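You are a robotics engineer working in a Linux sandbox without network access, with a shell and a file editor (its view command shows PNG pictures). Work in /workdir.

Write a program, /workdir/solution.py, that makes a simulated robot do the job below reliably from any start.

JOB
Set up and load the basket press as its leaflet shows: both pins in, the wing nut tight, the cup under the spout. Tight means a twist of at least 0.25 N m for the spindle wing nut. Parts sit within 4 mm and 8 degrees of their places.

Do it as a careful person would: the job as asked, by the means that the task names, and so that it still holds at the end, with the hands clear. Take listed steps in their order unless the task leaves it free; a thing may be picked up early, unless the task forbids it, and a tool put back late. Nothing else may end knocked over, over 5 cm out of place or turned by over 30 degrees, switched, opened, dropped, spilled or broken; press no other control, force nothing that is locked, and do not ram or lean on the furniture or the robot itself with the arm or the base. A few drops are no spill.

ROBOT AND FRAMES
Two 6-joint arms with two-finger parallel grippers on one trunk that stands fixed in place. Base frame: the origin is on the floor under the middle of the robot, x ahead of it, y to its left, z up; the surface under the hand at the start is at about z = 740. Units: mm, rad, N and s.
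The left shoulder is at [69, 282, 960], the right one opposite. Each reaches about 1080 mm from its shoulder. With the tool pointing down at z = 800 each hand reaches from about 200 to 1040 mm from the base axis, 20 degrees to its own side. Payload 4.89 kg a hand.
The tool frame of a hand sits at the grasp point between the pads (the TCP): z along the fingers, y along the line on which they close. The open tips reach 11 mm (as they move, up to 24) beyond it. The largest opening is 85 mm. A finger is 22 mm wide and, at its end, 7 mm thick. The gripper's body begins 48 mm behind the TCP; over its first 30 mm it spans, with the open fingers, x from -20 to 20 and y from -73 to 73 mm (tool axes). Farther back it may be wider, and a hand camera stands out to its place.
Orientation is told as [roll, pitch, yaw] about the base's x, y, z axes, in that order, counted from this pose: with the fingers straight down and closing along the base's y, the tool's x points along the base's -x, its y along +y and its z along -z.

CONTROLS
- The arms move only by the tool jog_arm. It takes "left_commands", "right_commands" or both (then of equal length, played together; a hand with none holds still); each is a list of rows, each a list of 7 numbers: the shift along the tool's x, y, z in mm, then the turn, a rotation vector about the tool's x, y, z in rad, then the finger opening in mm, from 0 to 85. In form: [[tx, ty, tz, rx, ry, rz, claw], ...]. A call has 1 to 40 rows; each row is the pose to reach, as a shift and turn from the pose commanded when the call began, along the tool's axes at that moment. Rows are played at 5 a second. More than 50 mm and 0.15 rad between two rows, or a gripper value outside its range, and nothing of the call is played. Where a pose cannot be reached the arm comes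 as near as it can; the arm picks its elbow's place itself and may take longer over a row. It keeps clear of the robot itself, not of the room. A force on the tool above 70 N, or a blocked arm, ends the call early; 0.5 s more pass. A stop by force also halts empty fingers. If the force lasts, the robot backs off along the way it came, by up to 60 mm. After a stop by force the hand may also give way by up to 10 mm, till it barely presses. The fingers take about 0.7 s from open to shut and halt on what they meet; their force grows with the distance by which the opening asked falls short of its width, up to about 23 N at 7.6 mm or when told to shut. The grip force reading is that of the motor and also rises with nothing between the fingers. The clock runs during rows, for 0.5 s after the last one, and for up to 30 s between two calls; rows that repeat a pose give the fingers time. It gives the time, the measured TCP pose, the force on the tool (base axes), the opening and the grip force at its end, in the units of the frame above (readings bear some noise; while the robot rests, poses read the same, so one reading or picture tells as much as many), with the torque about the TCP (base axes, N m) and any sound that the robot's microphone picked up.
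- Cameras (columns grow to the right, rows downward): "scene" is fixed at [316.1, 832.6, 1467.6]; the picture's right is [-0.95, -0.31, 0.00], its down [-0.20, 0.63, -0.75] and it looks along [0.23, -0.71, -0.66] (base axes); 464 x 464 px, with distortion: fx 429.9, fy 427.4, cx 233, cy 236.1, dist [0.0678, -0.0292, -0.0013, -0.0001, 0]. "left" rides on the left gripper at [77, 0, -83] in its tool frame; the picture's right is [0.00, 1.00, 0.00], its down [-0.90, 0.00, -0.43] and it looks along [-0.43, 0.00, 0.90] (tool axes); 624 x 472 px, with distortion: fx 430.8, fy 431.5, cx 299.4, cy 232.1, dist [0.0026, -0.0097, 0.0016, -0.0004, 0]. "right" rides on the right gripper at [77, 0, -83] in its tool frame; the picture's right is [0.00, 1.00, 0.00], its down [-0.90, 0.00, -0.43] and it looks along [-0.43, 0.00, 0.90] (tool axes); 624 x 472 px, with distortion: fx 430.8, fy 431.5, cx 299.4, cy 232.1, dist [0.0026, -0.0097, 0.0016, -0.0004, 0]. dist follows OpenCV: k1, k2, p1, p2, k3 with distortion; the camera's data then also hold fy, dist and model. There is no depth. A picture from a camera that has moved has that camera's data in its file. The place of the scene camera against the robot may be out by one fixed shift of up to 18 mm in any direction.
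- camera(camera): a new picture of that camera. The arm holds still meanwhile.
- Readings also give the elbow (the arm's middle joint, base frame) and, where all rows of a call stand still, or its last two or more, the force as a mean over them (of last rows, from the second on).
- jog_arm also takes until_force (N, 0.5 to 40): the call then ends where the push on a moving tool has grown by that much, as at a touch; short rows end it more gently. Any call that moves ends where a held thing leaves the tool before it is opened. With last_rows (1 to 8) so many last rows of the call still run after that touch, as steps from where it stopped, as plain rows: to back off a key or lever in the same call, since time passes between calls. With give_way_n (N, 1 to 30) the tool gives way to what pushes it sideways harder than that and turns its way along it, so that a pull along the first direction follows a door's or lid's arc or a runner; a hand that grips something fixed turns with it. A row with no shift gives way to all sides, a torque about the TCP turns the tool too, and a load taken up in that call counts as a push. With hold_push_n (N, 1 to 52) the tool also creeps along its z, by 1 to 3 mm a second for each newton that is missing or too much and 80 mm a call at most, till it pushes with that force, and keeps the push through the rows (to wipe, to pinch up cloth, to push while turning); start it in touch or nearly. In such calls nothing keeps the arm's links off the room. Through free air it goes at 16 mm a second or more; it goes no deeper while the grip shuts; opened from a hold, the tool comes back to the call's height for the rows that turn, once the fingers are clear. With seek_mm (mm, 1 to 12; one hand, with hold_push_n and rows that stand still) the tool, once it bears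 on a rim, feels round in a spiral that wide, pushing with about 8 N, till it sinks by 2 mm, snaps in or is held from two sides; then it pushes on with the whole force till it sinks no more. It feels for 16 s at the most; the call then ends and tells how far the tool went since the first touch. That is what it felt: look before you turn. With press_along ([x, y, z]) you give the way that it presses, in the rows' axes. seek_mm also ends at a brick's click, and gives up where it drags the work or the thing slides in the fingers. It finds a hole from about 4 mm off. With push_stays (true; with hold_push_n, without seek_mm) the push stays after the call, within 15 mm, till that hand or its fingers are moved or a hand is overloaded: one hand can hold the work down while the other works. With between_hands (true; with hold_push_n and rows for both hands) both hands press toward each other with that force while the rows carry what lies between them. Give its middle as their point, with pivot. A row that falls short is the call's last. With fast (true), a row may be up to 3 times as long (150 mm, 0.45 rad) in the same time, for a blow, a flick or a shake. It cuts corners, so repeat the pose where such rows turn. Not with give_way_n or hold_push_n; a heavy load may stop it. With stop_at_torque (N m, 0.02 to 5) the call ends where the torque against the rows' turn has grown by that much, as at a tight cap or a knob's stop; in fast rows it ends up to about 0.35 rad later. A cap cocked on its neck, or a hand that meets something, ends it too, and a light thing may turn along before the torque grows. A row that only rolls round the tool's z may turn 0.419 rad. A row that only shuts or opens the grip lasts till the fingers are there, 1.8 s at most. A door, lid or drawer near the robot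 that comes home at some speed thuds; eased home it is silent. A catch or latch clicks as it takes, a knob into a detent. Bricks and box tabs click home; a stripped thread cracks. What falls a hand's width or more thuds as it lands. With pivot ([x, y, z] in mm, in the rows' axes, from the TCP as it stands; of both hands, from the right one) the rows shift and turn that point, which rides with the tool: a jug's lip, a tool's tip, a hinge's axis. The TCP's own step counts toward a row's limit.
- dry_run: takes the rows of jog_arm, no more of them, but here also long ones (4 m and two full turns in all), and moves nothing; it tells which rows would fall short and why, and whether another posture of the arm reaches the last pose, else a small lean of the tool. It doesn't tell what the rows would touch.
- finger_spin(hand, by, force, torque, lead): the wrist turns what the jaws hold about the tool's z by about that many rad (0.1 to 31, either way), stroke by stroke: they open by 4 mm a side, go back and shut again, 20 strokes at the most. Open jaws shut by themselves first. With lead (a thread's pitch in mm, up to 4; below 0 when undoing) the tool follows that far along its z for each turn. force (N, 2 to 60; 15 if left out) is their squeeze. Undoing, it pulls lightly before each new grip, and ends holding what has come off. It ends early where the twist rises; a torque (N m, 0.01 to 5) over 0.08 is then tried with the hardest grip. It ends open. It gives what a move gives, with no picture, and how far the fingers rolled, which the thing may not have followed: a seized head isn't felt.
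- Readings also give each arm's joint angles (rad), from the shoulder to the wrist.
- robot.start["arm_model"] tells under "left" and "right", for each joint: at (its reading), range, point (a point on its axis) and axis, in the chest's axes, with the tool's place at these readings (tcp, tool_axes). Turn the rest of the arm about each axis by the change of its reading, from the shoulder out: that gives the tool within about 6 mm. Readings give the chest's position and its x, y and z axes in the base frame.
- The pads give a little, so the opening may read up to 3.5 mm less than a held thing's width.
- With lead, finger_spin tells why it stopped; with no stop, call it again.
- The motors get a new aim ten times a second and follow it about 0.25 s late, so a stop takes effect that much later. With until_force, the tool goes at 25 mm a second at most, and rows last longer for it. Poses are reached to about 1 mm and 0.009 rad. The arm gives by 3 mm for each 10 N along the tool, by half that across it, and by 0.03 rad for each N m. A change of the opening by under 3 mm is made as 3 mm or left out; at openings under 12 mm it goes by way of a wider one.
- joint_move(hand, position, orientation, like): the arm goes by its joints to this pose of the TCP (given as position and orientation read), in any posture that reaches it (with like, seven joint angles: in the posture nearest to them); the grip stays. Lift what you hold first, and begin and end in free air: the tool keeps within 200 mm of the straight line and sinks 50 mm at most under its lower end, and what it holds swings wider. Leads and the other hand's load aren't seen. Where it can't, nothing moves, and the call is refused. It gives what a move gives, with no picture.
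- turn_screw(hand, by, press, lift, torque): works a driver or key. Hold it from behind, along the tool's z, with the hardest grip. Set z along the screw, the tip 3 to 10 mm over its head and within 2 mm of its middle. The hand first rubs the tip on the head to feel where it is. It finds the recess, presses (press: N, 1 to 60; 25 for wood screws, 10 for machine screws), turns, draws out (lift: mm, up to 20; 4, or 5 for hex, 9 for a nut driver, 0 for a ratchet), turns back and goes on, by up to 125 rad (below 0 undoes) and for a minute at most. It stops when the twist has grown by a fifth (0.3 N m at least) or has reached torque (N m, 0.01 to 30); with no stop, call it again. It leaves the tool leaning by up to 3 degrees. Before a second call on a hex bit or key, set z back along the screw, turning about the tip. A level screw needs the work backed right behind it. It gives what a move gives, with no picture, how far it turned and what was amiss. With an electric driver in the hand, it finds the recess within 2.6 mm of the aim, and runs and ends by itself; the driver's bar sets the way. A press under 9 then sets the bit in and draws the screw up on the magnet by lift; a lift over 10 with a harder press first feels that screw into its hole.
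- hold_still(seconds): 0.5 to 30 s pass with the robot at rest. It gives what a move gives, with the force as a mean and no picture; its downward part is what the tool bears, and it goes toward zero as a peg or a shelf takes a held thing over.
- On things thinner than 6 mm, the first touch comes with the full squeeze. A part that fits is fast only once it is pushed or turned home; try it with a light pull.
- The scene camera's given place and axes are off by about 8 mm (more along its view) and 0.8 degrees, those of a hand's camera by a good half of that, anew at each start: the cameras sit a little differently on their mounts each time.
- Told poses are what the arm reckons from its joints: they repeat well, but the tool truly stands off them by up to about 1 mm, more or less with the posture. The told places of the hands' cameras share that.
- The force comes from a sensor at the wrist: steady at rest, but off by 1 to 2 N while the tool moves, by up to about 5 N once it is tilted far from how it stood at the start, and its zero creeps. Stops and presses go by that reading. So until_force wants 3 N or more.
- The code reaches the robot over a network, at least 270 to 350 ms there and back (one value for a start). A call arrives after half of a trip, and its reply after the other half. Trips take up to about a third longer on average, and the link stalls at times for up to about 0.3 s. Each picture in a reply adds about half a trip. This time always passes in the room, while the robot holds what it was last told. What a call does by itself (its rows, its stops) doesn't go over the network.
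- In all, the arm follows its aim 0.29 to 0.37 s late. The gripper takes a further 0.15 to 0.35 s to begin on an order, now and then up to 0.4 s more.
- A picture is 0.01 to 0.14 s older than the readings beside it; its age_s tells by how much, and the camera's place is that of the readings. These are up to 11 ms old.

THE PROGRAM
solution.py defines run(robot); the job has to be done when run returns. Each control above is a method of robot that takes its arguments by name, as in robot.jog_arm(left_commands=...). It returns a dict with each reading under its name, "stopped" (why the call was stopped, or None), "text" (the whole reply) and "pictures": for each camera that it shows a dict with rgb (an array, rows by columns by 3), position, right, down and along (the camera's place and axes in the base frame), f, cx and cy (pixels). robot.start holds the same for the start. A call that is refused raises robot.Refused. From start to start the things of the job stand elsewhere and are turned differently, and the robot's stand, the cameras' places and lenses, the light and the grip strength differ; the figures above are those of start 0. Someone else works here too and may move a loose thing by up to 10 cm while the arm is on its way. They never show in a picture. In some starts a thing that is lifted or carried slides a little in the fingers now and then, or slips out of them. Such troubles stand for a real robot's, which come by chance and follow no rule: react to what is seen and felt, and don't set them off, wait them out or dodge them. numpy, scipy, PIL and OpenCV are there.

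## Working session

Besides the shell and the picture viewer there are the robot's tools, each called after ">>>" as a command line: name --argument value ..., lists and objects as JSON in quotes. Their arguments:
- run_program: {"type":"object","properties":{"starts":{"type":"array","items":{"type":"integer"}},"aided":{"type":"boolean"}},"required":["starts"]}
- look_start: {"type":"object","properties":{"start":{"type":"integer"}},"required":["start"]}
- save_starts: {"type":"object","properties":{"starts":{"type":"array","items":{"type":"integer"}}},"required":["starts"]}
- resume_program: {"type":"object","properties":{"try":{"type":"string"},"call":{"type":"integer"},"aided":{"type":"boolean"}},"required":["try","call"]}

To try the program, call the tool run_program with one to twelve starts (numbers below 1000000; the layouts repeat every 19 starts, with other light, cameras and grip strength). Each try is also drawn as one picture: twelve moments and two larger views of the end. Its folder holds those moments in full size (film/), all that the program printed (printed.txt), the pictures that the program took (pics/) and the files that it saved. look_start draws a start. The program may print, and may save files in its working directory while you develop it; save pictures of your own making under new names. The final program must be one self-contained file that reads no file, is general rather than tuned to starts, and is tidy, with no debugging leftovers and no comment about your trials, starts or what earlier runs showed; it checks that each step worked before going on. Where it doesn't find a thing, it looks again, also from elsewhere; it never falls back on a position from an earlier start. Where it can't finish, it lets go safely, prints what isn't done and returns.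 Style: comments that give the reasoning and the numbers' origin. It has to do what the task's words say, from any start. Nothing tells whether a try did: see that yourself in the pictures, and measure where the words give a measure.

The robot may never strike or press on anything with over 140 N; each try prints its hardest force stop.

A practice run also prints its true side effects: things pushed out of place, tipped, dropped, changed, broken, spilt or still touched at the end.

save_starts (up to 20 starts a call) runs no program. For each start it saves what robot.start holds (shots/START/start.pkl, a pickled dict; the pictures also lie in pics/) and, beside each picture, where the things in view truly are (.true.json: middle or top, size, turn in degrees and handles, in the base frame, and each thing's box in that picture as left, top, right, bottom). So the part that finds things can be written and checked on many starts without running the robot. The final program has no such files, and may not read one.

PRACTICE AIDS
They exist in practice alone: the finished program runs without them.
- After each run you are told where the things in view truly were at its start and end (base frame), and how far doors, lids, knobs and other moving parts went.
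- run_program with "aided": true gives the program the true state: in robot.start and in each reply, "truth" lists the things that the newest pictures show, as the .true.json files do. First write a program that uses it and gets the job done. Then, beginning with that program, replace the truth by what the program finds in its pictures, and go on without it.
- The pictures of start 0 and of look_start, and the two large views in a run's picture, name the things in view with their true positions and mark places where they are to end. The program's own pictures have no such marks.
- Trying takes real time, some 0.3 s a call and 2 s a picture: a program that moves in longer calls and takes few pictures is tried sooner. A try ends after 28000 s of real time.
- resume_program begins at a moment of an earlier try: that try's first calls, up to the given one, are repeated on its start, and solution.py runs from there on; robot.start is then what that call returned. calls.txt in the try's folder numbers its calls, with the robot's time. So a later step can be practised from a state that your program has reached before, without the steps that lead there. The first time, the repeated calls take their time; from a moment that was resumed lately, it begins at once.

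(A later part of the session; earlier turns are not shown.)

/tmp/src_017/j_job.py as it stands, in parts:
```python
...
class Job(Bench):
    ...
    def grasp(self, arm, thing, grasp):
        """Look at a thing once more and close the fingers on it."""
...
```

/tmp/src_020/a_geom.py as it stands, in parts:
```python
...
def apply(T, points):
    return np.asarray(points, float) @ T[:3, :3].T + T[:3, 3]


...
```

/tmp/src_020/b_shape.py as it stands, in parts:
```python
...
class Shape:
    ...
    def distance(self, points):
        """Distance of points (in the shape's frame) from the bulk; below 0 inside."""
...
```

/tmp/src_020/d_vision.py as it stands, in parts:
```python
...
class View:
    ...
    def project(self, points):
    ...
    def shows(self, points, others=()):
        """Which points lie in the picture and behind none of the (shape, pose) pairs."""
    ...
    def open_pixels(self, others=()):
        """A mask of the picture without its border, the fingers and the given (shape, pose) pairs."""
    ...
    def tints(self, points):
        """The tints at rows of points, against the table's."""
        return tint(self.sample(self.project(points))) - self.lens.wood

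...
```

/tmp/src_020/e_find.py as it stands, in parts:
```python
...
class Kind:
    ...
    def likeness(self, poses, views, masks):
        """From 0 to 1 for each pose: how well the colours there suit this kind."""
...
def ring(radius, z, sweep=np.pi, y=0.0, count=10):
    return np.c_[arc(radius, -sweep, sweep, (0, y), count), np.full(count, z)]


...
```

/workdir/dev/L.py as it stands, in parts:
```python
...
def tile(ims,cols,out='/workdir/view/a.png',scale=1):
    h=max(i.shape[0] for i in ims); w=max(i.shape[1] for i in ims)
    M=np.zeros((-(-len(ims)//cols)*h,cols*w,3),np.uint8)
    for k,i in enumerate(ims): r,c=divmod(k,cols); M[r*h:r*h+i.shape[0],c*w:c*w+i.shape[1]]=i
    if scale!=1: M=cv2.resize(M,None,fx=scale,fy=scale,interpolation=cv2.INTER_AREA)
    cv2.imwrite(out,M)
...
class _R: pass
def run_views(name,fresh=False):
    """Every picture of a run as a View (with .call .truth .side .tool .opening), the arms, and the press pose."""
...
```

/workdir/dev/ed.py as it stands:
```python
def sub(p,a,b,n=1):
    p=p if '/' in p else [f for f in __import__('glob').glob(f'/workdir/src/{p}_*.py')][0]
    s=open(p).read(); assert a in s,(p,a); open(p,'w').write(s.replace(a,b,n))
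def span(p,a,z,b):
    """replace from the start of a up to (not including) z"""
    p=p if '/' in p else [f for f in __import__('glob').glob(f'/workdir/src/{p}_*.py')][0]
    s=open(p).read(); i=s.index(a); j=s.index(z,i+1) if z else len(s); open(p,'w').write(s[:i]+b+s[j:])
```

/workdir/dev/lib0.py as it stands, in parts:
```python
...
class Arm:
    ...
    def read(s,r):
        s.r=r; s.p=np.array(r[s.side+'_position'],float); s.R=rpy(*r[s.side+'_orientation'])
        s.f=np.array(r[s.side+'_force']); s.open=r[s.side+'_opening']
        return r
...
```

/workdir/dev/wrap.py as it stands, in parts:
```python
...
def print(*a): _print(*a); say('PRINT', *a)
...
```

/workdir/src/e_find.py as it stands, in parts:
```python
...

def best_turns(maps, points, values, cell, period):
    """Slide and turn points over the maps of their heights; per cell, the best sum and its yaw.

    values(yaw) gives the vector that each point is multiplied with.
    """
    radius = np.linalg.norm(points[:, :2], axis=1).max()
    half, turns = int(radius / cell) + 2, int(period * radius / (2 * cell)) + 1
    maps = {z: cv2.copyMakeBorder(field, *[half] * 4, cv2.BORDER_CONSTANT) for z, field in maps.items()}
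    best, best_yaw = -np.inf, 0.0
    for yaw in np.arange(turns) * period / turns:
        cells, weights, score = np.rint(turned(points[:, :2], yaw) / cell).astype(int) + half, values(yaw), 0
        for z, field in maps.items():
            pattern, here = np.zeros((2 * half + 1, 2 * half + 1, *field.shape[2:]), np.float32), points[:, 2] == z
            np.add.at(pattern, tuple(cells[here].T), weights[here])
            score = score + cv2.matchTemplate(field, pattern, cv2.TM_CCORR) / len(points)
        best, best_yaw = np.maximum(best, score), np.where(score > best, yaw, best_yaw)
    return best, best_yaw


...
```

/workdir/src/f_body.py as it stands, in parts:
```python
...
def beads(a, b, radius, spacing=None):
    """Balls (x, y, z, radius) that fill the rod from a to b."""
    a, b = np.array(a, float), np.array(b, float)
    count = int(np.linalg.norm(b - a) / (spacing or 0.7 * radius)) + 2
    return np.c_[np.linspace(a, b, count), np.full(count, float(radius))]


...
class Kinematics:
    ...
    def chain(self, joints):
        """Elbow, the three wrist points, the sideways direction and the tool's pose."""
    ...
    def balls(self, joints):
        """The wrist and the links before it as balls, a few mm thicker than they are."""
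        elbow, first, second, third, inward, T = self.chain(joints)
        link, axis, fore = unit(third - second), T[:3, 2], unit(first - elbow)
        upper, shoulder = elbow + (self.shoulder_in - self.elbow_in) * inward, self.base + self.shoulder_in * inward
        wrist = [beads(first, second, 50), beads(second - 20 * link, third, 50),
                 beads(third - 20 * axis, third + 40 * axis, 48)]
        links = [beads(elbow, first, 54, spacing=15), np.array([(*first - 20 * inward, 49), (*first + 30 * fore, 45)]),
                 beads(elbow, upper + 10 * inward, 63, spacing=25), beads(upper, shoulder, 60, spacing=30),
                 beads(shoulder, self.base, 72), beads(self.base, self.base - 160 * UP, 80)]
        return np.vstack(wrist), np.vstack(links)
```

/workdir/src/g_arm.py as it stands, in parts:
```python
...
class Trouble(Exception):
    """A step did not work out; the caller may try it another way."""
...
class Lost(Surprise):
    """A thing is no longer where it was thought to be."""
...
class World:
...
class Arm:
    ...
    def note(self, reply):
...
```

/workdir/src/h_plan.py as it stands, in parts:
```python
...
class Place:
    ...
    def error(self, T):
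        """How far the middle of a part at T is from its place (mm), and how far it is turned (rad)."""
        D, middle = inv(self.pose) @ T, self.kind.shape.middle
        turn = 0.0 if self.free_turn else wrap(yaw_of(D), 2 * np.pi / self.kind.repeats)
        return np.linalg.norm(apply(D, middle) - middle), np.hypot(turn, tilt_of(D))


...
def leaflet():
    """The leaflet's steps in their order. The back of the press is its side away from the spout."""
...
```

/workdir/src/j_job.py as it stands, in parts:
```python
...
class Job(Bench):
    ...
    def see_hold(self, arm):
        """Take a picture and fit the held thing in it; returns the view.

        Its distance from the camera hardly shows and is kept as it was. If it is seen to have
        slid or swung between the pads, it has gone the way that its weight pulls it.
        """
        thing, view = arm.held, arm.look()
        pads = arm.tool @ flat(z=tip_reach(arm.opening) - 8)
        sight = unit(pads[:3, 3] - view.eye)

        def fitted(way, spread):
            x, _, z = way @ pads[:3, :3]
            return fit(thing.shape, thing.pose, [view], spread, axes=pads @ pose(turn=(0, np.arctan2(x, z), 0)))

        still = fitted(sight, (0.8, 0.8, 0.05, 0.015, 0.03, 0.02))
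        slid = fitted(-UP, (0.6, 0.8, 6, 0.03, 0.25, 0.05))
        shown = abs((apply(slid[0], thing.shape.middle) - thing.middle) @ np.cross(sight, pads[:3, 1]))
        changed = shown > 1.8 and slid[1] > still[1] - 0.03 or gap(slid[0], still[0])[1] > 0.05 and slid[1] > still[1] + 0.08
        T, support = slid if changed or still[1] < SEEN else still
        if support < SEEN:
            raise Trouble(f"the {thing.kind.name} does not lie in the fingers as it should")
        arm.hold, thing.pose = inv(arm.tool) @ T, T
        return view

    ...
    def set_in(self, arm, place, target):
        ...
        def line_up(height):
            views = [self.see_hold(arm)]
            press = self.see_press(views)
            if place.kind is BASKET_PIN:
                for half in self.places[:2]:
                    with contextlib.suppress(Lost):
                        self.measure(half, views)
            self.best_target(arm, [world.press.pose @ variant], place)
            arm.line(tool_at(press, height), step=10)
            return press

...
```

```bash
cd /workdir; cat > dev/pinset.py <<'E'
exec(open('/workdir/dev/L.py').read())
import re
places=leaflet(); R={True:[],False:[]}
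def test(v,P,k,present,name):
    others=[(pl.kind.shape,P@pl.pose) for pl in places[:2]]+[(PRESS,P)]; g=P@places[k].pose
    if not v.shows(apply(g,[(0,0,17)]),others)[0]: return
    c,w=(fit(PIN,g,[v],s,others) for s in ((1.5, 1.5, 0.5, 0.005, 0.005, 0.04), (4, 4, 4, 0.08, 0.08, 0.15)))
    T,s=w if w[1]>c[1]+0.05 else c
    R[present].append((s,BASKET_PIN.likeness([T],[v],[v.open_pixels()])[0],*v.tints(apply(T,[[(0,0,13)]]))[0,0]))
for run in sorted(glob.glob('/workdir/runs/01[69]_*')+glob.glob('/workdir/runs/020_*')):
    name=os.path.basename(run)
    if not os.path.exists(run+'/cal.pkl'): continue
    tr=open(run+'/trace.txt').read(); V,arms,P,s=run_views(name); V={v.call:v for v in V}
    for c,which,rest in re.findall(r'\[(\d+) \d+s\] measure (first|second) pin (.*)',tr):
        v=V[int(c)]; k=2+(which=='second')
        if not v.truth: continue
        for kk in (2,3):
            here=any(t['name']=='basket pin' and np.linalg.norm(apply(P@places[kk].pose,(0,0,-7))-t['centre'])<6 for t in v.truth)
            if kk==k or not here and kk>k: test(v,P,kk,here,name)
    c=re.findall(r'\[(\d+) \d+s\] sits silver',tr)
    if c:
        for kk in (2,3): test(V[int(c[-1])],P,kk,False,name)
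for k,r in R.items():
    r=np.array(r); print(k,len(r)); print(np.sort(r[:,0])); print(np.sort(r[:,1])); print(np.sort(r[:,4])); print(np.sort(r[:,0]*r[:,1]**.15))
E
time python dev/pinset.py
```

```text
True 42
[0.6  0.62 0.62 0.62 0.63 0.63 0.67 0.68 0.69 0.69 0.7  0.71 0.71 0.73 0.74 0.74 0.74 0.75 0.75 0.75 0.76 0.76 0.76 0.76 0.76 0.77 0.77 0.77 0.77 0.77 0.78 0.78 0.8
 0.8  0.81 0.82 0.82 0.83 0.85 0.86 0.87 0.9 ]
[0.07 0.07 0.07 0.07 0.07 0.08 0.08 0.08 0.09 0.09 0.09 0.09 0.09 0.09 0.1  0.1  0.1  0.1  0.1  0.11 0.12 0.12 0.12 0.13 0.13 0.14 0.14 0.14 0.15 0.23 0.24 0.24 0.25
 0.26 0.26 0.29 0.32 0.44 0.5  0.51 0.51 0.54]
[-0.89 -0.77 -0.74 -0.69 -0.6  -0.6  -0.55 -0.52 -0.51 -0.47 -0.42 -0.42 -0.38 -0.34 -0.34 -0.32 -0.31 -0.3  -0.27 -0.23 -0.23 -0.23 -0.22 -0.2  -0.2  -0.19 -0.18 -0.17
 -0.17 -0.15 -0.13 -0.13 -0.13 -0.12 -0.09 -0.08  0.02  0.06  0.1   0.12  0.18  0.21]
[0.44 0.44 0.44 0.46 0.46 0.49 0.5  0.5  0.51 0.51 0.52 0.53 0.53 0.53 0.54 0.54 0.54 0.54 0.54 0.54 0.54 0.55 0.56 0.56 0.57 0.57 0.57 0.57 0.57 0.57 0.58 0.58 0.6
 0.61 0.62 0.62 0.63 0.64 0.68 0.71 0.71 0.73]
False 49
[0.1  0.11 0.12 0.13 0.13 0.19 0.22 0.22 0.22 0.24 0.24 0.24 0.27 0.27 0.28 0.28 0.29 0.29 0.3  0.3  0.31 0.32 0.32 0.33 0.33 0.34 0.35 0.35 0.37 0.37 0.38 0.44 0.44
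 0.46 0.48 0.48 0.49 0.49 0.5  0.5  0.51 0.51 0.51 0.52 0.54 0.55 0.55 0.62 0.66]
[0.04 0.1  0.11 0.12 0.12 0.12 0.13 0.13 0.14 0.14 0.15 0.15 0.15 0.16 0.16 0.16 0.17 0.17 0.17 0.17 0.18 0.18 0.18 0.19 0.19 0.19 0.19 0.19 0.2  0.2  0.21 0.22 0.23
 0.23 0.24 0.25 0.28 0.28 0.31 0.34 0.36 0.36 0.37 0.38 0.38 0.38 0.39 0.41 0.42]
[-0.33 -0.23 -0.22 -0.2  -0.17 -0.17 -0.15 -0.14 -0.13 -0.07 -0.06 -0.05 -0.05 -0.02 -0.02 -0.01 -0.01 -0.01 -0.01 -0.01 -0.    0.    0.01  0.01  0.01  0.02  0.02  0.02
  0.03  0.03  0.03  0.06  0.07  0.08  0.09  0.11  0.11  0.16  0.16  0.17  0.18  0.19  0.19  0.21  0.22  0.24  0.25  0.26  0.3 ]
[0.09 0.09 0.09 0.1  0.1  0.17 0.17 0.18 0.18 0.19 0.21 0.21 0.21 0.22 0.22 0.23 0.23 0.23 0.23 0.24 0.24 0.24 0.24 0.25 0.26 0.27 0.27 0.27 0.29 0.29 0.32 0.32 0.34
 0.35 0.36 0.36 0.37 0.37 0.39 0.4  0.4  0.4  0.41 0.41 0.41 0.42 0.42 0.43 0.47]
real	0m22.155s
user	0m24.866s
sys	0m2.052s
```

```bash
cd /workdir; python - <<'E'
s=open('/workdir/dev/pinset.py').read()
s=s.replace("    R[present].append((s,","    err=places[k].error(inv(P)@T); cc=np.rint(v.project(apply(g,(0,0,8)))).astype(int)+50\n    IM[present].append((s*(err[0]<3 and err[1]<.1),cv2.resize(np.pad(np.clip(v.image,0,255).astype(np.uint8)[...,::-1],((50,50),(50,50),(0,0)))[cc[1]-45:cc[1]+45,cc[0]-45:cc[0]+45],None,fx=1.4,fy=1.4)))\n    R[present].append((s*(err[0]<3 and err[1]<.1),")
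s=s.replace("places=leaflet();","IM={True:[],False:[]}; places=leaflet();")
s=s[:s.index("for k,r in R.items()")]+"""for k,r in R.items():
    r=np.array(r); print(k,len(r)); print(np.sort(r[:,0]))
tile([i for s,i in IM[True][:24]]+[i for s,i in sorted(IM[False],key=lambda p:-p[0])[:16]],8)
"""
open('/workdir/dev/pinset.py','w').write(s)
E
python dev/pinset.py
```

```text
True 42
[0.6  0.62 0.62 0.62 0.63 0.63 0.67 0.68 0.69 0.69 0.7  0.71 0.71 0.73 0.74 0.74 0.74 0.75 0.75 0.75 0.76 0.76 0.76 0.76 0.76 0.77 0.77 0.77 0.77 0.77 0.78 0.78 0.8
 0.8  0.81 0.82 0.82 0.83 0.85 0.86 0.87 0.9 ]
False 49
[0.   0.   0.   0.   0.   0.   0.   0.   0.   0.   0.   0.   0.   0.   0.   0.   0.   0.   0.   0.   0.   0.   0.   0.   0.   0.   0.   0.   0.   0.   0.   0.   0.1
 0.11 0.12 0.13 0.13 0.22 0.24 0.29 0.3  0.31 0.32 0.33 0.33 0.35 0.35 0.46 0.5 ]
```

View /workdir/view/a.png

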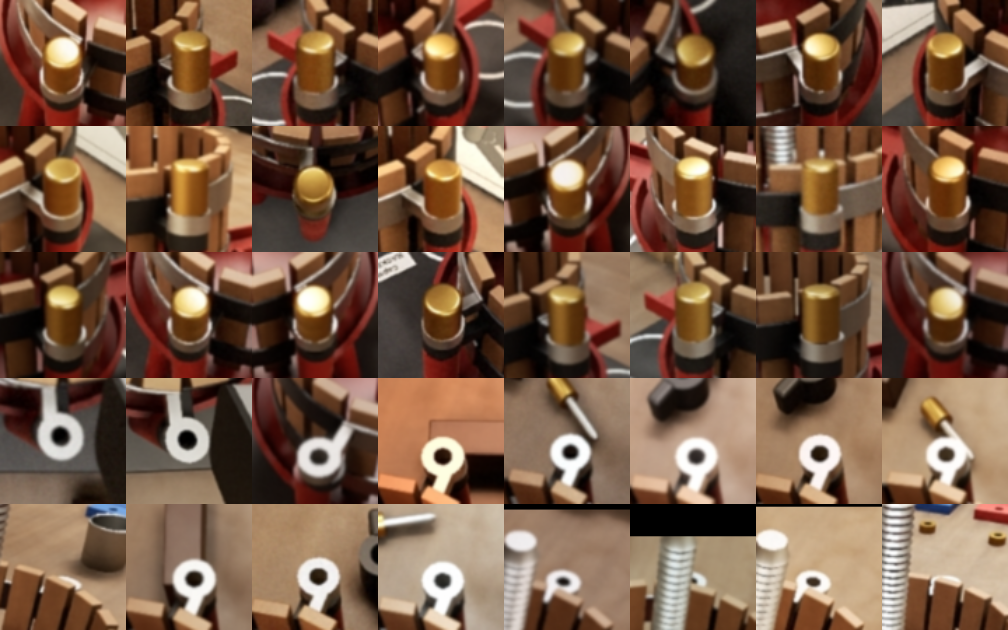

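```bash
cd /workdir; python - <<'E'
s=open('/workdir/dev/pinset.py').read()
s=s.replace("*v.tints(apply(T,[[(0,0,13)]]))[0,0]","np.percentile(v.tints(apply(g if err[0]>3 else T,ring(5,4)[None]))[0,:,2],25)")
s=s.replace("print(np.sort(r[:,0]))","print(np.sort(r[:,2]))")
open('/workdir/dev/pinset.py','w').write(s)
E
python dev/pinset.py
```

```text
True 42
[-0.99 -0.99 -0.97 -0.96 -0.94 -0.93 -0.93 -0.92 -0.92 -0.91 -0.91 -0.9  -0.9  -0.89 -0.89 -0.89 -0.89 -0.88 -0.88 -0.88 -0.87 -0.87 -0.86 -0.86 -0.85 -0.85 -0.85 -0.84
 -0.84 -0.84 -0.83 -0.82 -0.82 -0.8  -0.8  -0.78 -0.76 -0.76 -0.72 -0.72 -0.71 -0.58]
False 49
[-0.26 -0.07 -0.05 -0.03 -0.01 -0.01  0.    0.01  0.01  0.02  0.02  0.02  0.02  0.03  0.03  0.03  0.03  0.04  0.04  0.04  0.04  0.05  0.06  0.07  0.09  0.1   0.1   0.1
  0.12  0.12  0.14  0.14  0.15  0.16  0.16  0.17  0.18  0.18  0.19  0.19  0.2   0.2   0.22  0.22  0.23  0.24  0.24  0.25  0.26]
```

```bash
cd /workdir; cat > /tmp/e4.py <<'E'
exec(open('/workdir/dev/ed.py').read())
sub('f','''beads(elbow, upper + 10 * inward, 63, spacing=25), beads(upper, shoulder, 60, spacing=30),
                 beads(shoulder, self.base, 72)''','''beads(elbow, upper + 10 * inward, 75, spacing=25), beads(upper, shoulder, 68, spacing=30),
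                 beads(shoulder, self.base, 75)''')
sub('j','''        if support < SEEN:
            raise Lost(thing, f"the {place.name} is not seen''','''        if support < SEEN or place.kind is BASKET_PIN and not shows_brass(T, views):
            raise Lost(thing, f"the {place.name} is not seen''')
sub('e','''def best_turns(''','''def shows_brass(T, views):
    """Whether a pin's head at T is yellow: its blueness is -0.6 or less. A bare lug has its outline, but is grey."""
    return any(np.percentile(view.tints(apply(T, ring(5, 4)[None]))[..., 2], 25) < -0.4 for view in views)


def best_turns(''')
sub('j','''            if place.kind is BASKET_PIN:
                for half''','''            if place.kind is BASKET_PIN:
                if gap(arm.hold, inv(arm.grasp.tool))[1] > 0.15:  # one camera no longer tells where its point is
                    raise Trouble("the pin has swung in the fingers")
                for half''')
E
python /tmp/e4.py; (timeout 560 python dev/t10.py 0 1 2 3 4 5 6 7 8 9 > /tmp/a.txt 2>&1 & timeout 560 python dev/t10.py 10 11 12 13 14 15 16 17 18 > /tmp/b.txt 2>&1; wait); cat /tmp/a.txt /tmp/b.txt | grep "STUCK\|drag\|Error" | cut -c1-330; grep -v "\] fit\|\] find" runs/024_start78/trace.txt | cut -c1-200 | sed -n '/===== 10/,$p' | grep -v see_hold
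```

```text
2: hal:l0.2/36 hal:r0.2/36 pin:l0.6/27 pin:l0.2/0>r0.8/34 bag:r0.0/12 bag:r0.1/0 boa:rdrag[-35. -20.   0.]>r0.5/12 boa:STUCK[1047.   39.  747.] blo:l0.2/12 blo:l0.6/12 pla:l1.8/36 nut:l0.4/12 cup:r0.1/5 22
5: hal:l0.2/36 hal:l0.2/36 pin:r0.6/27 pin:STUCK[ 925. -478.  747.] bag:r0.0/24 bag:l0.0/12 boa:r0.2/12 boa:r0.2/12 blo:r0.2/12 blo:r0.2/0 pla:r1.4/24 nut:r0.4/12 cup:r0.2/12 11
[375 1029s] ===== 10 thrust plate real 272s
[375 1029s] choose thrust plate: bring at [1029. 178. 751.] left w32 cost 1.05 lean 48 G [-9.6 -2.57 34.55] [-157.74 -20.77 -70.23] (0.1s)
[378 1044s] see_again [1029.82 177.42 750.89] ERR [-0.2 -0.6 -0.1] TRUE [1030.0, 178.0, 751.0] yaw 34.0 tilt 0 (0.0s)
[383 1054s] take opening 29.6 squeeze 30.5 force [ 0.4 0.7 -3. ] (0.7s)
[391 1077s] jog_arm left 25 {'until_force': 7} [763.5 -50.1 933.9] F [ 0.9 1.3 -0.8] T [-0.05 0.07 -0.13] op 29.6 30.6 stopped in row 25 (left hand): the force on the tool changed by as muc
[391 1077s] touch_down 2.78 force [ 0.9 1.3 -0.8] (0.0s)
[391 1077s] seat thrust plate True (0.0s)
[395 1083s] measure thrust plate [0.25 0.43 0.3 ] [ 0.1 -0.07 89.98] err 0.6mm 0.1deg ERR [-0.8 0.1 -0.3] TRUE [765.0, -61.0, 909.0] yaw -52.0 tilt 0 (0.2s)
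[395 1083s] sits thrust plate True (0.2s)
[396 1085s] ===== 11 wing nut real 326s
[396 1085s] choose wing nut: bring at [597. 312. 751.] left w28.4 cost 0.07 lean 12 G [ 1.74 0. 30.8 ] [ -0. -168. -0.] (0.4s)
[398 1089s] see_again [597.42 311.14 751.28] ERR [ 0.4 -0.9 -0.7] TRUE [597.0, 312.0, 752.0] yaw 34.0 tilt 0 (0.0s)
[403 1100s] take opening 27.9 squeeze 30.3 force [ 0.8 0.6 -1.8] (0.2s)
[410 1115s] touch_down -1.00 force [-2.8 3. 3.7] (0.0s)
[410 1115s] seat wing nut True (0.0s)
[415 1129s] measure wing nut [-0.09 -0.07 10.99] [ -0.23 0.38 -18.62] err 11.0mm 0.4deg ERR [-0.6 -0.5 -1.2] TRUE [765.0, -60.0, 943.0] yaw 162.0 tilt 0 (0.7s)
[467 1252s] jog_arm left 8 {'stop_at_torque': 0.12} [765. -59.3 946.2] F [-0.6 0.5 0.1] T [ 0.01 0.16 -0.15] op 26.5 30.7 stopped in row 5 (left hand): the torque grew by the amount asked; the
[482 1279s] pull_tight True level 179.5 [0.18, 0.24, 0.35, 0.45, 0.48, 0.41, 0.42, 0.33, 0.49, 0.59, 0.76, 0.93, -0.01, -0.01] (0.1s)
[485 1283s] measure wing nut [-0.17 -0.14 -0.19] [-0.01 0.02 -5.28] err 0.3mm 0.0deg ERR [-0.4 -0.4 -1.4] TRUE [765.0, -60.0, 932.0] yaw 174.0 tilt 0 (0.8s)
[485 1283s] sits wing nut True (0.8s)
[486 1286s] ===== 12 cup real 525s
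[486 1286s] choose cup: bring at [ 754. -425. 761.] right w47 cost 1.51 lean 5 G [ 0. -6.76 42.55] [ 124.94 -124.94 5. ] (7.5s)
[489 1305s] see_again [ 753.85 -425.84 760.63] ERR [-1.2 -0.8 -0.4] TRUE [755.0, -425.0, 761.0] yaw 136.0 tilt 0 (0.0s)
[494 1315s] take opening 45.9 squeeze 30.5 force [ 0.7 -0.6 -0.8] (0.4s)
[503 1337s] jog_arm right 5 {'until_force': 4} [886.8 -56.6 791. ] F [ 0.9 -0.1 0.4] T [0.01 0.1 0.01] op 45.9 30.9 stopped in row 5 (right hand): the force on the tool changed by as muc
[503 1337s] touch_down -0.17 force [ 0.9 -0.1 0.4] (0.0s)
[503 1337s] seat cup True (0.0s)
[507 1343s] measure cup [-0.12 -0.41 0.18] [ -0.07 0.07 -59.75] err 0.5mm 0.1deg ERR [ 0.1 -0.2 -0.2] TRUE [881.0, -60.0, 769.0] yaw -105.0 tilt 0 (0.2s)
[507 1343s] sits cup True (0.2s)
[508 1351s] PRINT The press is set up and loaded.
[508 1351s] end, real 601s cpu 31s
```

```bash
cd /workdir; cat > /tmp/q7.py <<'E'
exec(open('/workdir/dev/L.py').read())
run='/workdir/runs/020_start78'
s,L=pickle.load(open(run+'/log.pkl','rb')); S=pickle.load(open(run+'/state0.pkl','rb')); E=[T for k,T,m,p in S['things'] if k=='E']
r=_R(); r.start=s; w=World(740.); arms={k:Arm(r,k,w) for k in('left','right')}; last=None
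for i,(n,k,rep) in enumerate(L,1):
    for t in rep.get('truth') or []:
        if 'press leaflet' in t['name'] and str(t)!=last: last=str(t); print(i,t)
    if 239<=i<=245 and n!='camera':
        a=arms['right']; a.note(rep); K=a.kinematics; elbow, first, second, third, inward, T = K.chain(a.joints)
        upper, shoulder = elbow + (K.shoulder_in - K.elbow_in) * inward, K.base + K.shoulder_in * inward
        P=np.linspace(elbow,upper,7); print(i,elbow,upper,rep['right_elbow'],EASEL.distance(apply(inv(E[1]),P)),apply(E[1],[(150,265,-210),(150,265,210)]))
print(K.base,K.shoulder_in)
E
python /tmp/q7.py
```

```text
4 {'name': 'press leaflet', 'centre': [539.0, -58.0, 873.0], 'size': [420.0, 193.0, 265.0], 'yaw': 88.0, 'tilt': 0, 'foot_top_z': [740.0, 1005.0]}
239 [ 439.89 -318.29 1121.13] [ 408.24 -191.18 1121.13] [439.8, -317.9, 1121.1] [144.28 142.44 143.24 147.9  153.19 158.59 163.16] [[ 478.97 -265.46 1005.  ]
 [ 489.84  154.4  1005.  ]]
241 [ 449.18 -321.76 1099.66] [ 419.32 -194.23 1099.66] [448.9, -320.9, 1099.9] [120.05 115.59 114.6  118.43 122.6  127.77 132.19] [[ 478.97 -265.46 1005.  ]
 [ 489.84  154.4  1005.  ]]
242 [ 461.16 -327.   1065.08] [ 433.72 -198.92 1065.08] [460.9, -326.8, 1064.9] [88.84 77.77 71.99 73.43 77.1  81.   85.08] [[ 478.97 -265.46 1005.  ]
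 [ 489.84  154.4  1005.  ]]
243 [ 461.17 -326.15 1064.25] [ 433.49 -198.13 1064.25] [460.9, -325.8, 1064.1] [87.54 76.48 71.44 72.43 76.1  80.   84.08] [[ 478.97 -265.46 1005.  ]
 [ 489.84  154.4  1005.  ]]
244 [ 451.66 -329.03 1097.65] [ 424.23 -200.95 1097.65] [452.0, -328.9, 1097.8] [120.8  114.15 111.5  113.21 117.25 121.45 125.77] [[ 478.97 -265.46 1005.  ]
 [ 489.84  154.4  1005.  ]]
246 {'name': 'press leaflet', 'centre': [541.0, -58.0, 873.0], 'size': [420.0, 193.0, 265.0], 'yaw': 89.0, 'tilt': 0, 'foot_top_z': [740.0, 1005.0]}
[  59.9 -420.1  960. ] 137.9818103954286
```

```bash
cd /workdir; sed -n '/def distance/,/^$/p' src/b_shape.py; for r in 74 73 72; do sed -i -E "s/upper \+ 10 \* inward, [0-9]+, spacing=25\), beads\(upper, shoulder, [0-9]+/upper + 10 * inward, $r, spacing=25), beads(upper, shoulder, 66/" src/f_body.py; python dev/t10.py 2 | cut -c90-230; done
```

```text
    def distance(self, points):
        """Distance of points (in the shape's frame) from the bulk; below 0 inside."""
        cells = np.round((points[:, :2] - self.origin) / self.cell).astype(int)
        held = np.clip(cells, 0, np.array(self.maps.shape[:2]) - 1)
        side = self.maps[held[:, 0], held[:, 1]] + np.hypot(*(cells - held).T)[:, None] * self.cell
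        height = np.maximum(self.bottoms - points[:, 2:], points[:, 2:] - self.tops)
        outside = np.hypot(np.maximum(side, 0), np.maximum(height, 0))
        return (outside + np.minimum(np.maximum(side, height), 0)).min(1)

g[-35. -20.   0.]>r0.5/12 boa:STUCK[1047.   39.  747.] blo:l0.2/12 blo:l0.6/12 pla:l1.8/36 nut:l0.4/12 cup:r0.1/5 21
g[-35. -20.   0.]>r0.5/12 boa:ldrag[-141.  141.    0.]>l0.7/0>l0.3/12 blo:l0.2/12 blo:l0.6/12 pla:l1.8/36 nut:l0.4/12 cup:r0.1/5 24
g[-35. -20.   0.]>r0.5/12 boa:ldrag[-141.  141.    0.]>l0.7/0>l0.3/12 blo:l0.2/12 blo:l0.6/12 pla:l1.8/36 nut:l0.4/12 cup:r0.1/5 24
```

```bash
cd /workdir; sed -n '/^class Shape/,/def seen_from/p' src/b_shape.py
```

```text
class Shape:
    PAD = 30.0  # the distance maps reach this far round the shape

    def __init__(self, *solids, step=2.0, cell=0.5, by_hue=False):
        self.solids, self.cell, self.by_hue = solids, cell, by_hue
        rows = np.array([row for solid in solids for row in solid.edge_rows(step)]).reshape(-1, 12)
        self.points, self.along, self.face_a, self.face_b = np.split(rows, 4, axis=1)
        self.corners = np.vstack([solid.corners for solid in solids])
        self.sharp = (self.face_a * self.face_b).sum(1) < 0.6  # faces over 53 degrees apart

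        # The bulk: one slab between each two levels, as a map of distances to its outline.
        slabs = [(inset(s.outline, max(a[1], b[1])), s.hole, a[0], b[0])
                 for s in solids for a, b in zip(s.levels, s.levels[1:])]
        self.bottoms, self.tops = np.array([slab[2:] for slab in slabs], float).T
        self.low, self.high = self.corners.min(0), self.corners.max(0)
        self.middle = (self.low + self.high) / 2
        self.radius = np.linalg.norm(self.high - self.low) / 2
        self.origin = self.low[:2] - self.PAD
        size = np.ceil((self.high[:2] + self.PAD - self.origin) / cell).astype(int)
        self.maps = np.empty((*size, len(slabs)), np.float32)
        for k, (outline, hole, _, _) in enumerate(slabs):
            mask = np.zeros(size[::-1], np.uint8)
            for loop, value in ((outline, 1), (hole, 0)):
                if loop is not None:
                    cells = np.round((loop - self.origin) / cell * 16).astype(np.int32)
                    cv2.fillPoly(mask, [cells], value, shift=4)
            outside, inside = (cv2.distanceTransform(m, cv2.DIST_L2, cv2.DIST_MASK_PRECISE)
                               for m in (1 - mask, mask))
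            self.maps[..., k] = (outside - np.maximum(inside - 1, 0)).T * cell
        # For sight lines: a bit per slab, by place and by height. The slabs are shrunk a
        # little so that an edge does not hide itself.
        bits = 1 << np.arange(len(slabs))
        heights = np.arange(self.low[2], self.high[2] + cell, cell)[:, None]
        self.place_bits = (self.maps < -0.5 * cell) @ bits
        self.height_bits = ((heights >= self.bottoms) & (heights <= self.tops)) @ bits
        self.height_bits[[0, -1]] = 0

    def grounded(self, T):
        """The pose moved up or down till the shape stands on z = 0."""
        return shifted(T, -apply(T, self.corners)[:, 2].min() * UP)

    def distance(self, points):
        """Distance of points (in the shape's frame) from the bulk; below 0 inside."""
        cells = np.round((points[:, :2] - self.origin) / self.cell).astype(int)
        held = np.clip(cells, 0, np.array(self.maps.shape[:2]) - 1)
        side = self.maps[held[:, 0], held[:, 1]] + np.hypot(*(cells - held).T)[:, None] * self.cell
        height = np.maximum(self.bottoms - points[:, 2:], points[:, 2:] - self.tops)
        outside = np.hypot(np.maximum(side, 0), np.maximum(height, 0))
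        return (outside + np.minimum(np.maximum(side, height), 0)).min(1)

    def hides(self, points, eye):
        """Which points the bulk hides from the eye (all in the shape's frame)."""
        length = np.linalg.norm(eye - points, axis=1)
        way = unit(eye - points) + 1e-9
        near, far = (self.low - points) / way, (self.high - points) / way
        enter = np.maximum(np.minimum(near, far).max(1), 2 * self.cell)
        leave = np.minimum(np.maximum(near, far).min(1), length)
        hidden = enter < leave
        if hidden.any():
            enter, leave = enter[hidden, None], leave[hidden, None]
            along = np.minimum(enter + np.arange(0, (leave - enter).max(), 2 * self.cell), leave)
            samples = points[hidden, None] + way[hidden, None] * along[..., None]
            x, y, z = np.moveaxis((samples - (*self.origin, self.low[2])) / self.cell + 0.5, -1, 0).astype(int)
            hidden[hidden] = (self.place_bits[x, y] & self.height_bits.take(z, mode="clip")).any(1)
        return hidden

    def seen_from(self, eye):
```

```bash
cd /workdir; wc -l src/*.py; cat src/b_shape.py; cat dev/build.py
```

```text
    98 src/a_geom.py
   145 src/b_shape.py
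    67 src/c_kit.py
   247 src/d_vision.py
   251 src/e_find.py
   128 src/f_body.py
   287 src/g_arm.py
   365 src/h_plan.py
   197 src/i_bench.py
   492 src/j_job.py
  2277 total
# --------------------------------------------------------------------------------------
# Shapes: every thing is a few upright solids, which give both its edges and its bulk.
# --------------------------------------------------------------------------------------
def arc(radius, start, end, centre=(0, 0), count=12):
    angles = np.linspace(start, end, count)
    return np.c_[np.cos(angles), np.sin(angles)] * radius + centre


def disc(radius, x=0.0, y=0.0):
    count = int(np.clip(1.5 * radius, 20, 72))
    return arc(radius, 0, 2 * np.pi, (x, y), count + 1)[:-1]


def box(x0, x1, y0, y1):
    return np.array([(x0, y0), (x1, y0), (x1, y1), (x0, y1)], float)


def turned(outline, angle):
    c, s = np.cos(angle), np.sin(angle)
    return outline @ np.array([[c, s], [-s, c]])


def inset(outline, by):
    """The outline with every side moved inward."""
    along = unit(np.roll(outline, -1, 0) - outline)
    before = np.roll(along, 1, 0)
    corner = (along + before) / (1 + (along * before).sum(1))[:, None]
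    return outline + by * corner[:, ::-1] * (-1, 1)


class Solid:
    """An outline (counter-clockwise) drawn upward through levels, perhaps with a hole.

    A level is a height, or a height and how far the outline is drawn in there.
    edges names the edges that show in a picture: t(op), b(ottom), s(ides).
    """

    def __init__(self, outline, *levels, hole=None, edges="tbs"):
        self.outline, self.hole, self.edges = outline, hole, edges
        self.levels = [z if isinstance(z, tuple) else (z, 0.0) for z in levels]
        self.corners = np.array([(*xy, z) for z, by in self.levels for xy in inset(outline, by)])

    def edge_rows(self, step):
        """Per edge point: place, direction, and the normals of the two faces that meet there."""
        rows = []

        def add(starts, ends, face_a, face_b):
            for a, b, first, second in zip(starts, ends, face_a, face_b):
                count = max(1, int(np.linalg.norm(b - a) / step + 0.37))
                for share in (np.arange(count) + 0.5) / count:
                    rows.append((*(a + share * (b - a)), *unit(b - a), *first, *second))

        for loop in (self.outline, self.hole):
            if loop is None:
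                continue
            outer = loop is self.outline
            rings = [np.c_[inset(loop, by) if outer else loop[::-1], np.full(len(loop), z)]
                     for z, by in self.levels]
            cap = np.tile(UP, (len(loop), 1))
            faces = [unit(np.cross(np.roll(low, -1, 0) - low, high - low))
                     for low, high in zip(rings, rings[1:])]
            for k, (ring, below, above) in enumerate(zip(rings, [-cap] + faces, faces + [cap])):
                place = "b" if k == 0 else "t" if k == len(faces) else "s"
                if place in self.edges and (outer or place == "t"):
                    add(ring, np.roll(ring, -1, 0), below, above)
            if outer and "s" in self.edges:
                for low, high, face in zip(rings, rings[1:], faces):
                    add(low, high, face, np.roll(face, 1, 0))
        return rows


class Shape:
    PAD = 30.0  # the distance maps reach this far round the shape

    def __init__(self, *solids, step=2.0, cell=0.5, by_hue=False):
        self.solids, self.cell, self.by_hue = solids, cell, by_hue
        rows = np.array([row for solid in solids for row in solid.edge_rows(step)]).reshape(-1, 12)
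        self.points, self.along, self.face_a, self.face_b = np.split(rows, 4, axis=1)
        self.corners = np.vstack([solid.corners for solid in solids])
        self.sharp = (self.face_a * self.face_b).sum(1) < 0.6  # faces over 53 degrees apart

        # The bulk: one slab between each two levels, as a map of distances to its outline.
        slabs = [(inset(s.outline, max(a[1], b[1])), s.hole, a[0], b[0])
                 for s in solids for a, b in zip(s.levels, s.levels[1:])]
        self.bottoms, self.tops = np.array([slab[2:] for slab in slabs], float).T
        self.low, self.high = self.corners.min(0), self.corners.max(0)
        self.middle = (self.low + self.high) / 2
        self.radius = np.linalg.norm(self.high - self.low) / 2
        self.origin = self.low[:2] - self.PAD
        size = np.ceil((self.high[:2] + self.PAD - self.origin) / cell).astype(int)
        self.maps = np.empty((*size, len(slabs)), np.float32)
        for k, (outline, hole, _, _) in enumerate(slabs):
            mask = np.zeros(size[::-1], np.uint8)
            for loop, value in ((outline, 1), (hole, 0)):
                if loop is not None:
                    cells = np.round((loop - self.origin) / cell * 16).astype(np.int32)
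                    cv2.fillPoly(mask, [cells], value, shift=4)
            outside, inside = (cv2.distanceTransform(m, cv2.DIST_L2, cv2.DIST_MASK_PRECISE)
                               for m in (1 - mask, mask))
            self.maps[..., k] = (outside - np.maximum(inside - 1, 0)).T * cell
        # For sight lines: a bit per slab, by place and by height. The slabs are shrunk a
        # little so that an edge does not hide itself.
        bits = 1 << np.arange(len(slabs))
        heights = np.arange(self.low[2], self.high[2] + cell, cell)[:, None]
        self.place_bits = (self.maps < -0.5 * cell) @ bits
        self.height_bits = ((heights >= self.bottoms) & (heights <= self.tops)) @ bits
        self.height_bits[[0, -1]] = 0

    def grounded(self, T):
        """The pose moved up or down till the shape stands on z = 0."""
        return shifted(T, -apply(T, self.corners)[:, 2].min() * UP)

    def distance(self, points):
        """Distance of points (in the shape's frame) from the bulk; below 0 inside."""
        cells = np.round((points[:, :2] - self.origin) / self.cell).astype(int)
        held = np.clip(cells, 0, np.array(self.maps.shape[:2]) - 1)
        side = self.maps[held[:, 0], held[:, 1]] + np.hypot(*(cells - held).T)[:, None] * self.cell
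        height = np.maximum(self.bottoms - points[:, 2:], points[:, 2:] - self.tops)
        outside = np.hypot(np.maximum(side, 0), np.maximum(height, 0))
        return (outside + np.minimum(np.maximum(side, height), 0)).min(1)

    def hides(self, points, eye):
        """Which points the bulk hides from the eye (all in the shape's frame)."""
        length = np.linalg.norm(eye - points, axis=1)
        way = unit(eye - points) + 1e-9
        near, far = (self.low - points) / way, (self.high - points) / way
        enter = np.maximum(np.minimum(near, far).max(1), 2 * self.cell)
        leave = np.minimum(np.maximum(near, far).min(1), length)
        hidden = enter < leave
        if hidden.any():
            enter, leave = enter[hidden, None], leave[hidden, None]
            along = np.minimum(enter + np.arange(0, (leave - enter).max(), 2 * self.cell), leave)
            samples = points[hidden, None] + way[hidden, None] * along[..., None]
            x, y, z = np.moveaxis((samples - (*self.origin, self.low[2])) / self.cell + 0.5, -1, 0).astype(int)
            hidden[hidden] = (self.place_bits[x, y] & self.height_bits.take(z, mode="clip")).any(1)
        return hidden

    def seen_from(self, eye):
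        """Indices of the edge points that show: creases, and the outlines of round faces."""
        way = eye - self.points
        a, b = (way * self.face_a).sum(1) > 0, (way * self.face_b).sum(1) > 0
        index = np.flatnonzero(np.where(self.sharp, a | b, a != b))
        return index[~self.hides(self.points[index], eye)]


import sys,glob,base64,zlib,argparse,os
p=argparse.ArgumentParser(); p.add_argument('--last',type=int,default=99); p.add_argument('--resume'); p.add_argument('--first',type=int,default=0)
p.add_argument('--verbose',action='store_true'); p.add_argument('--final',action='store_true'); p.add_argument('--nolog',action='store_true'); p.add_argument('--extra'); a=p.parse_args()
s=''.join(open(f).read() for f in sorted(glob.glob('/workdir/src/[a-z]_*.py')))
if not a.final:
    R=''
    if a.resume:
        import pickle
        b=open(f'/workdir/runs/{a.resume}/state{a.first}.pkl','rb').read(); R=base64.b64encode(zlib.compress(b)).decode(); print('resume at call',pickle.loads(b)['calls'])
    s+=f'\n\nFIRST={a.first}; LAST={a.last}; VERBOSE={a.verbose}; KEEP={not a.nolog}\nRESUME={R!r}\n'+open('/workdir/dev/wrap.py').read()
    if a.extra: s+=open(a.extra).read()
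compile(s,'solution.py','exec'); open('/workdir/solution.py','w').write(s)
```

```bash
cd /workdir; cat src/a_geom.py src/c_kit.py
```

```text
import contextlib
import copy
import functools
import heapq
import itertools

import cv2
import numpy as np
from scipy import ndimage
from scipy.spatial.distance import cdist
from scipy.spatial.transform import Rotation

# --------------------------------------------------------------------------------------
# Poses: 4 x 4 matrices, mm and rad.
# --------------------------------------------------------------------------------------
X, Y, UP = np.eye(3)
TOOL_DOWN = np.diag([-1.0, 1.0, -1.0, 1.0])  # the tool's axes at roll = pitch = yaw = 0


def pose(position=(0, 0, 0), turn=(0, 0, 0)):
    """A pose from a position and a rotation vector."""
    T = np.eye(4)
    T[:3, :3] = cv2.Rodrigues(np.array(turn, float))[0]
    T[:3, 3] = position
    return T


def flat(x=0.0, y=0.0, z=0.0, yaw=0.0):
    """An upright pose."""
    return pose((x, y, z), (0, 0, yaw))


def inv(T):
    out = np.eye(4)
    out[:3, :3] = T[:3, :3].T
    out[:3, 3] = -T[:3, :3].T @ T[:3, 3]
    return out


def apply(T, points):
    return np.asarray(points, float) @ T[:3, :3].T + T[:3, 3]


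def shifted(T, by):
    """The pose moved along the base's axes."""
    out = T.copy()
    out[:3, 3] += by
    return out


def turn_of(T):
    return Rotation.from_matrix(T[:3, :3]).as_rotvec()


def twist_of(T):
    return np.r_[T[:3, 3], turn_of(T)]


def yaw_of(T):
    return np.arctan2(T[1, 0] - T[0, 1], T[0, 0] + T[1, 1])


def tilt_of(T):
    return np.arccos(np.clip(T[2, 2], -1, 1))


def wrap(angle, period=2 * np.pi):
    return (angle + period / 2) % period - period / 2


def unit(v):
    v = np.asarray(v, float)
    return v / np.maximum(np.linalg.norm(v, axis=-1, keepdims=True), 1e-9)


def level(heading):
    return np.array([np.cos(heading), np.sin(heading), 0])


def gap(A, B):
    """Distance and angle between two poses."""
    D = inv(A) @ B
    return np.linalg.norm(D[:3, 3]), np.linalg.norm(turn_of(D))


def between(A, B, share):
    """The pose part of the way from A to B: straight line, steady turn."""
    D = inv(A) @ B
    return A @ pose(D[:3, 3] * share, turn_of(D) * share)


def steps(A, B, step):
    """Poses from A on to B, at most step mm and 0.12 rad apart."""
    distance, angle = gap(A, B)
    count = int(max(distance / step, angle / 0.12)) + 1
    return [between(A, B, (k + 1) / count) for k in range(count)]


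# --------------------------------------------------------------------------------------
# The kit, in mm. The sizes were measured by fitting these shapes to close pictures.
# The press's frame lies on the table under the spindle, with x away from the spout.
# --------------------------------------------------------------------------------------
TABLE = 740.0  # the table's height in the base frame, as the task gives it
BASE_TOP, FLOOR, POST_TOP, SPINDLE_TOP = 6.0, 65.5, 111.5, 196.0
POST_Y, CUP_X, CUP_LEVEL = 77.0, -116.6, 8.0
HALF_HEIGHT, BAG_HEIGHT, BOARD_HEIGHT, BLOCK_HEIGHT, PLATE_HEIGHT = 72.0, 52.0, 14.0, 26.0, 22.0
BLACK_LUG_TOP, SILVER_LUG_TOP = 53.5, 61.0
PIN_SHAFT, PIN_HEAD = 32.0, 17.5
RIM = FLOOR + HALF_HEIGHT

PRESS = Shape(
    Solid(box(-146.4, 92.3, -104, 104), 0, BASE_TOP, edges="t"),
    *(Solid(disc(5.4, x, y), BASE_TOP, 11, edges="t") for x in (-135.9, 80.2) for y in (-93, 93)),
    Solid(disc(27.7, -116.9), BASE_TOP, 7.4, hole=disc(24.2, -116.9), edges="t"),
    Solid(np.vstack([arc(72, -2.93, 2.93, count=68), arc(68.9, 2.93, -2.93, count=68)]),
          FLOOR, 74.6, edges="t"),
    Solid(disc(72), FLOOR - 3, FLOOR, edges=""),
    Solid(box(-101.6, -68, -14.6, 14.6), FLOOR - 3, 72, edges="t"),
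    *(Solid(disc(7.5, 0, y), BASE_TOP, POST_TOP, hole=disc(3.35, 0, y), edges="ts")
      for y in (-POST_Y, POST_Y)),
    Solid(disc(6.9), FLOOR, SPINDLE_TOP - 4, (SPINDLE_TOP + 0.3, 1.8), edges="ts"),
    step=3.0)


def basket_half(lug_top):
    """Ten staves, two hoops, two lugs; x runs from the basket's axis to the middle stave gap."""
    staves = [Solid(turned(box(53.6, 58.9, -6.55, 6.55), (k - 4.5) * np.pi / 10), 0, 71.6, edges="ts")
              for k in range(10)]
    hoop = np.vstack([arc(60.3, -1.53, 1.53, count=40), arc(58.6, 1.53, -1.53, count=40)])
    lugs = [Solid(disc(8.1, 0, y), lug_top - 6.7, lug_top, hole=disc(3.45, 0, y), edges="tb")
            for y in (-POST_Y, POST_Y)]
    return Shape(*staves, Solid(hoop, 10.4, 24.4, edges="tb"), Solid(hoop, 47.3, 61.3, edges="tb"), *lugs)


def mirrored(half_outline):
    """A whole outline from its half with y >= 0."""
    upper = np.array(half_outline, float)
    return np.vstack([upper[:-1], upper[:0:-1] * (1, -1)])


# The cloth shines grey toward its outline, so that only the hue shows where a bag ends.
BAG = Shape(Solid(
    mirrored([(50, 0), (49.2, 8.3), (47, 16.8), (43.4, 24.8), (38, 32.2), (31.3, 39), (23.2, 44.1), (15.4, 46.6),
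              (8.7, 46.8), (4.3, 43.4), (2.1, 37.1), (1.2, 28), (0.7, 19), (1.4, 12.8), (4.4, 7.7), (7.4, 3.7),
              (8.4, 0)]),
    (0, 8), (3, 4), (9, 0.9), 22, (41, 0.6), (46.5, 2.6), (50, 5.3), (BAG_HEIGHT, 8)), step=3.0, by_hue=True)
BOARD = Shape(Solid(np.vstack([arc(50.2, -1.553, 1.553, count=40), arc(8.6, 1.466, -1.466, count=10)]),
                    0, BOARD_HEIGHT))
BLOCK = Shape(Solid(box(-36.2, 36.2, -10.4, 10.4), 0.3, BLOCK_HEIGHT - 0.3))
PLATE = Shape(Solid(disc(33.9), 0, 8.2, hole=disc(7.9), edges="tb"),
              Solid(disc(16), 8.2, PLATE_HEIGHT, hole=disc(7.9)))
NUT = Shape(Solid(disc(14.2), 0, 22, hole=disc(7.4)),
            Solid(box(13.3, 29.6, -3.8, 3.8), 4.7, 22.8), Solid(box(-29.6, -13.3, -3.8, 3.8), 4.7, 22.8))
CUP = Shape(Solid(disc(24), (0, 2.8), (14, 1.9), (28, 0.9), 41.5, hole=disc(22.5)))
PIN = Shape(Solid(disc(6.9), 0.3, PIN_HEAD - 0.8, (PIN_HEAD - 0.2, 0.45)),
            Solid(disc(2.9), (-PIN_SHAFT, 1.5), 5 - PIN_SHAFT, 0, edges="bs"), step=1.5, cell=0.25)
PIN_BLOCK = Shape(Solid(box(-45, 0, -18, 18), 0, 22, hole=disc(3.8, -25), edges="t"),
                  Solid(box(0, 45, -18, 18), 0, 22, hole=disc(3.8, 25), edges="t"))
# A leaflet's easel, drawn lying on its side: a panel that leans back by 30 degrees, a foot
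# plate, and the room between them, where its struts stand.
EASEL = Shape(Solid(np.array([(0, 0), (3, 0), (152, 264), (150, 265)], float), -210, 210),
              Solid(box(0, 193, 0, 2), -210, 210),
              Solid(np.array([(3, 0), (193, 0), (151, 262)], float), -195, 195, edges=""), step=8, cell=1.0)
```

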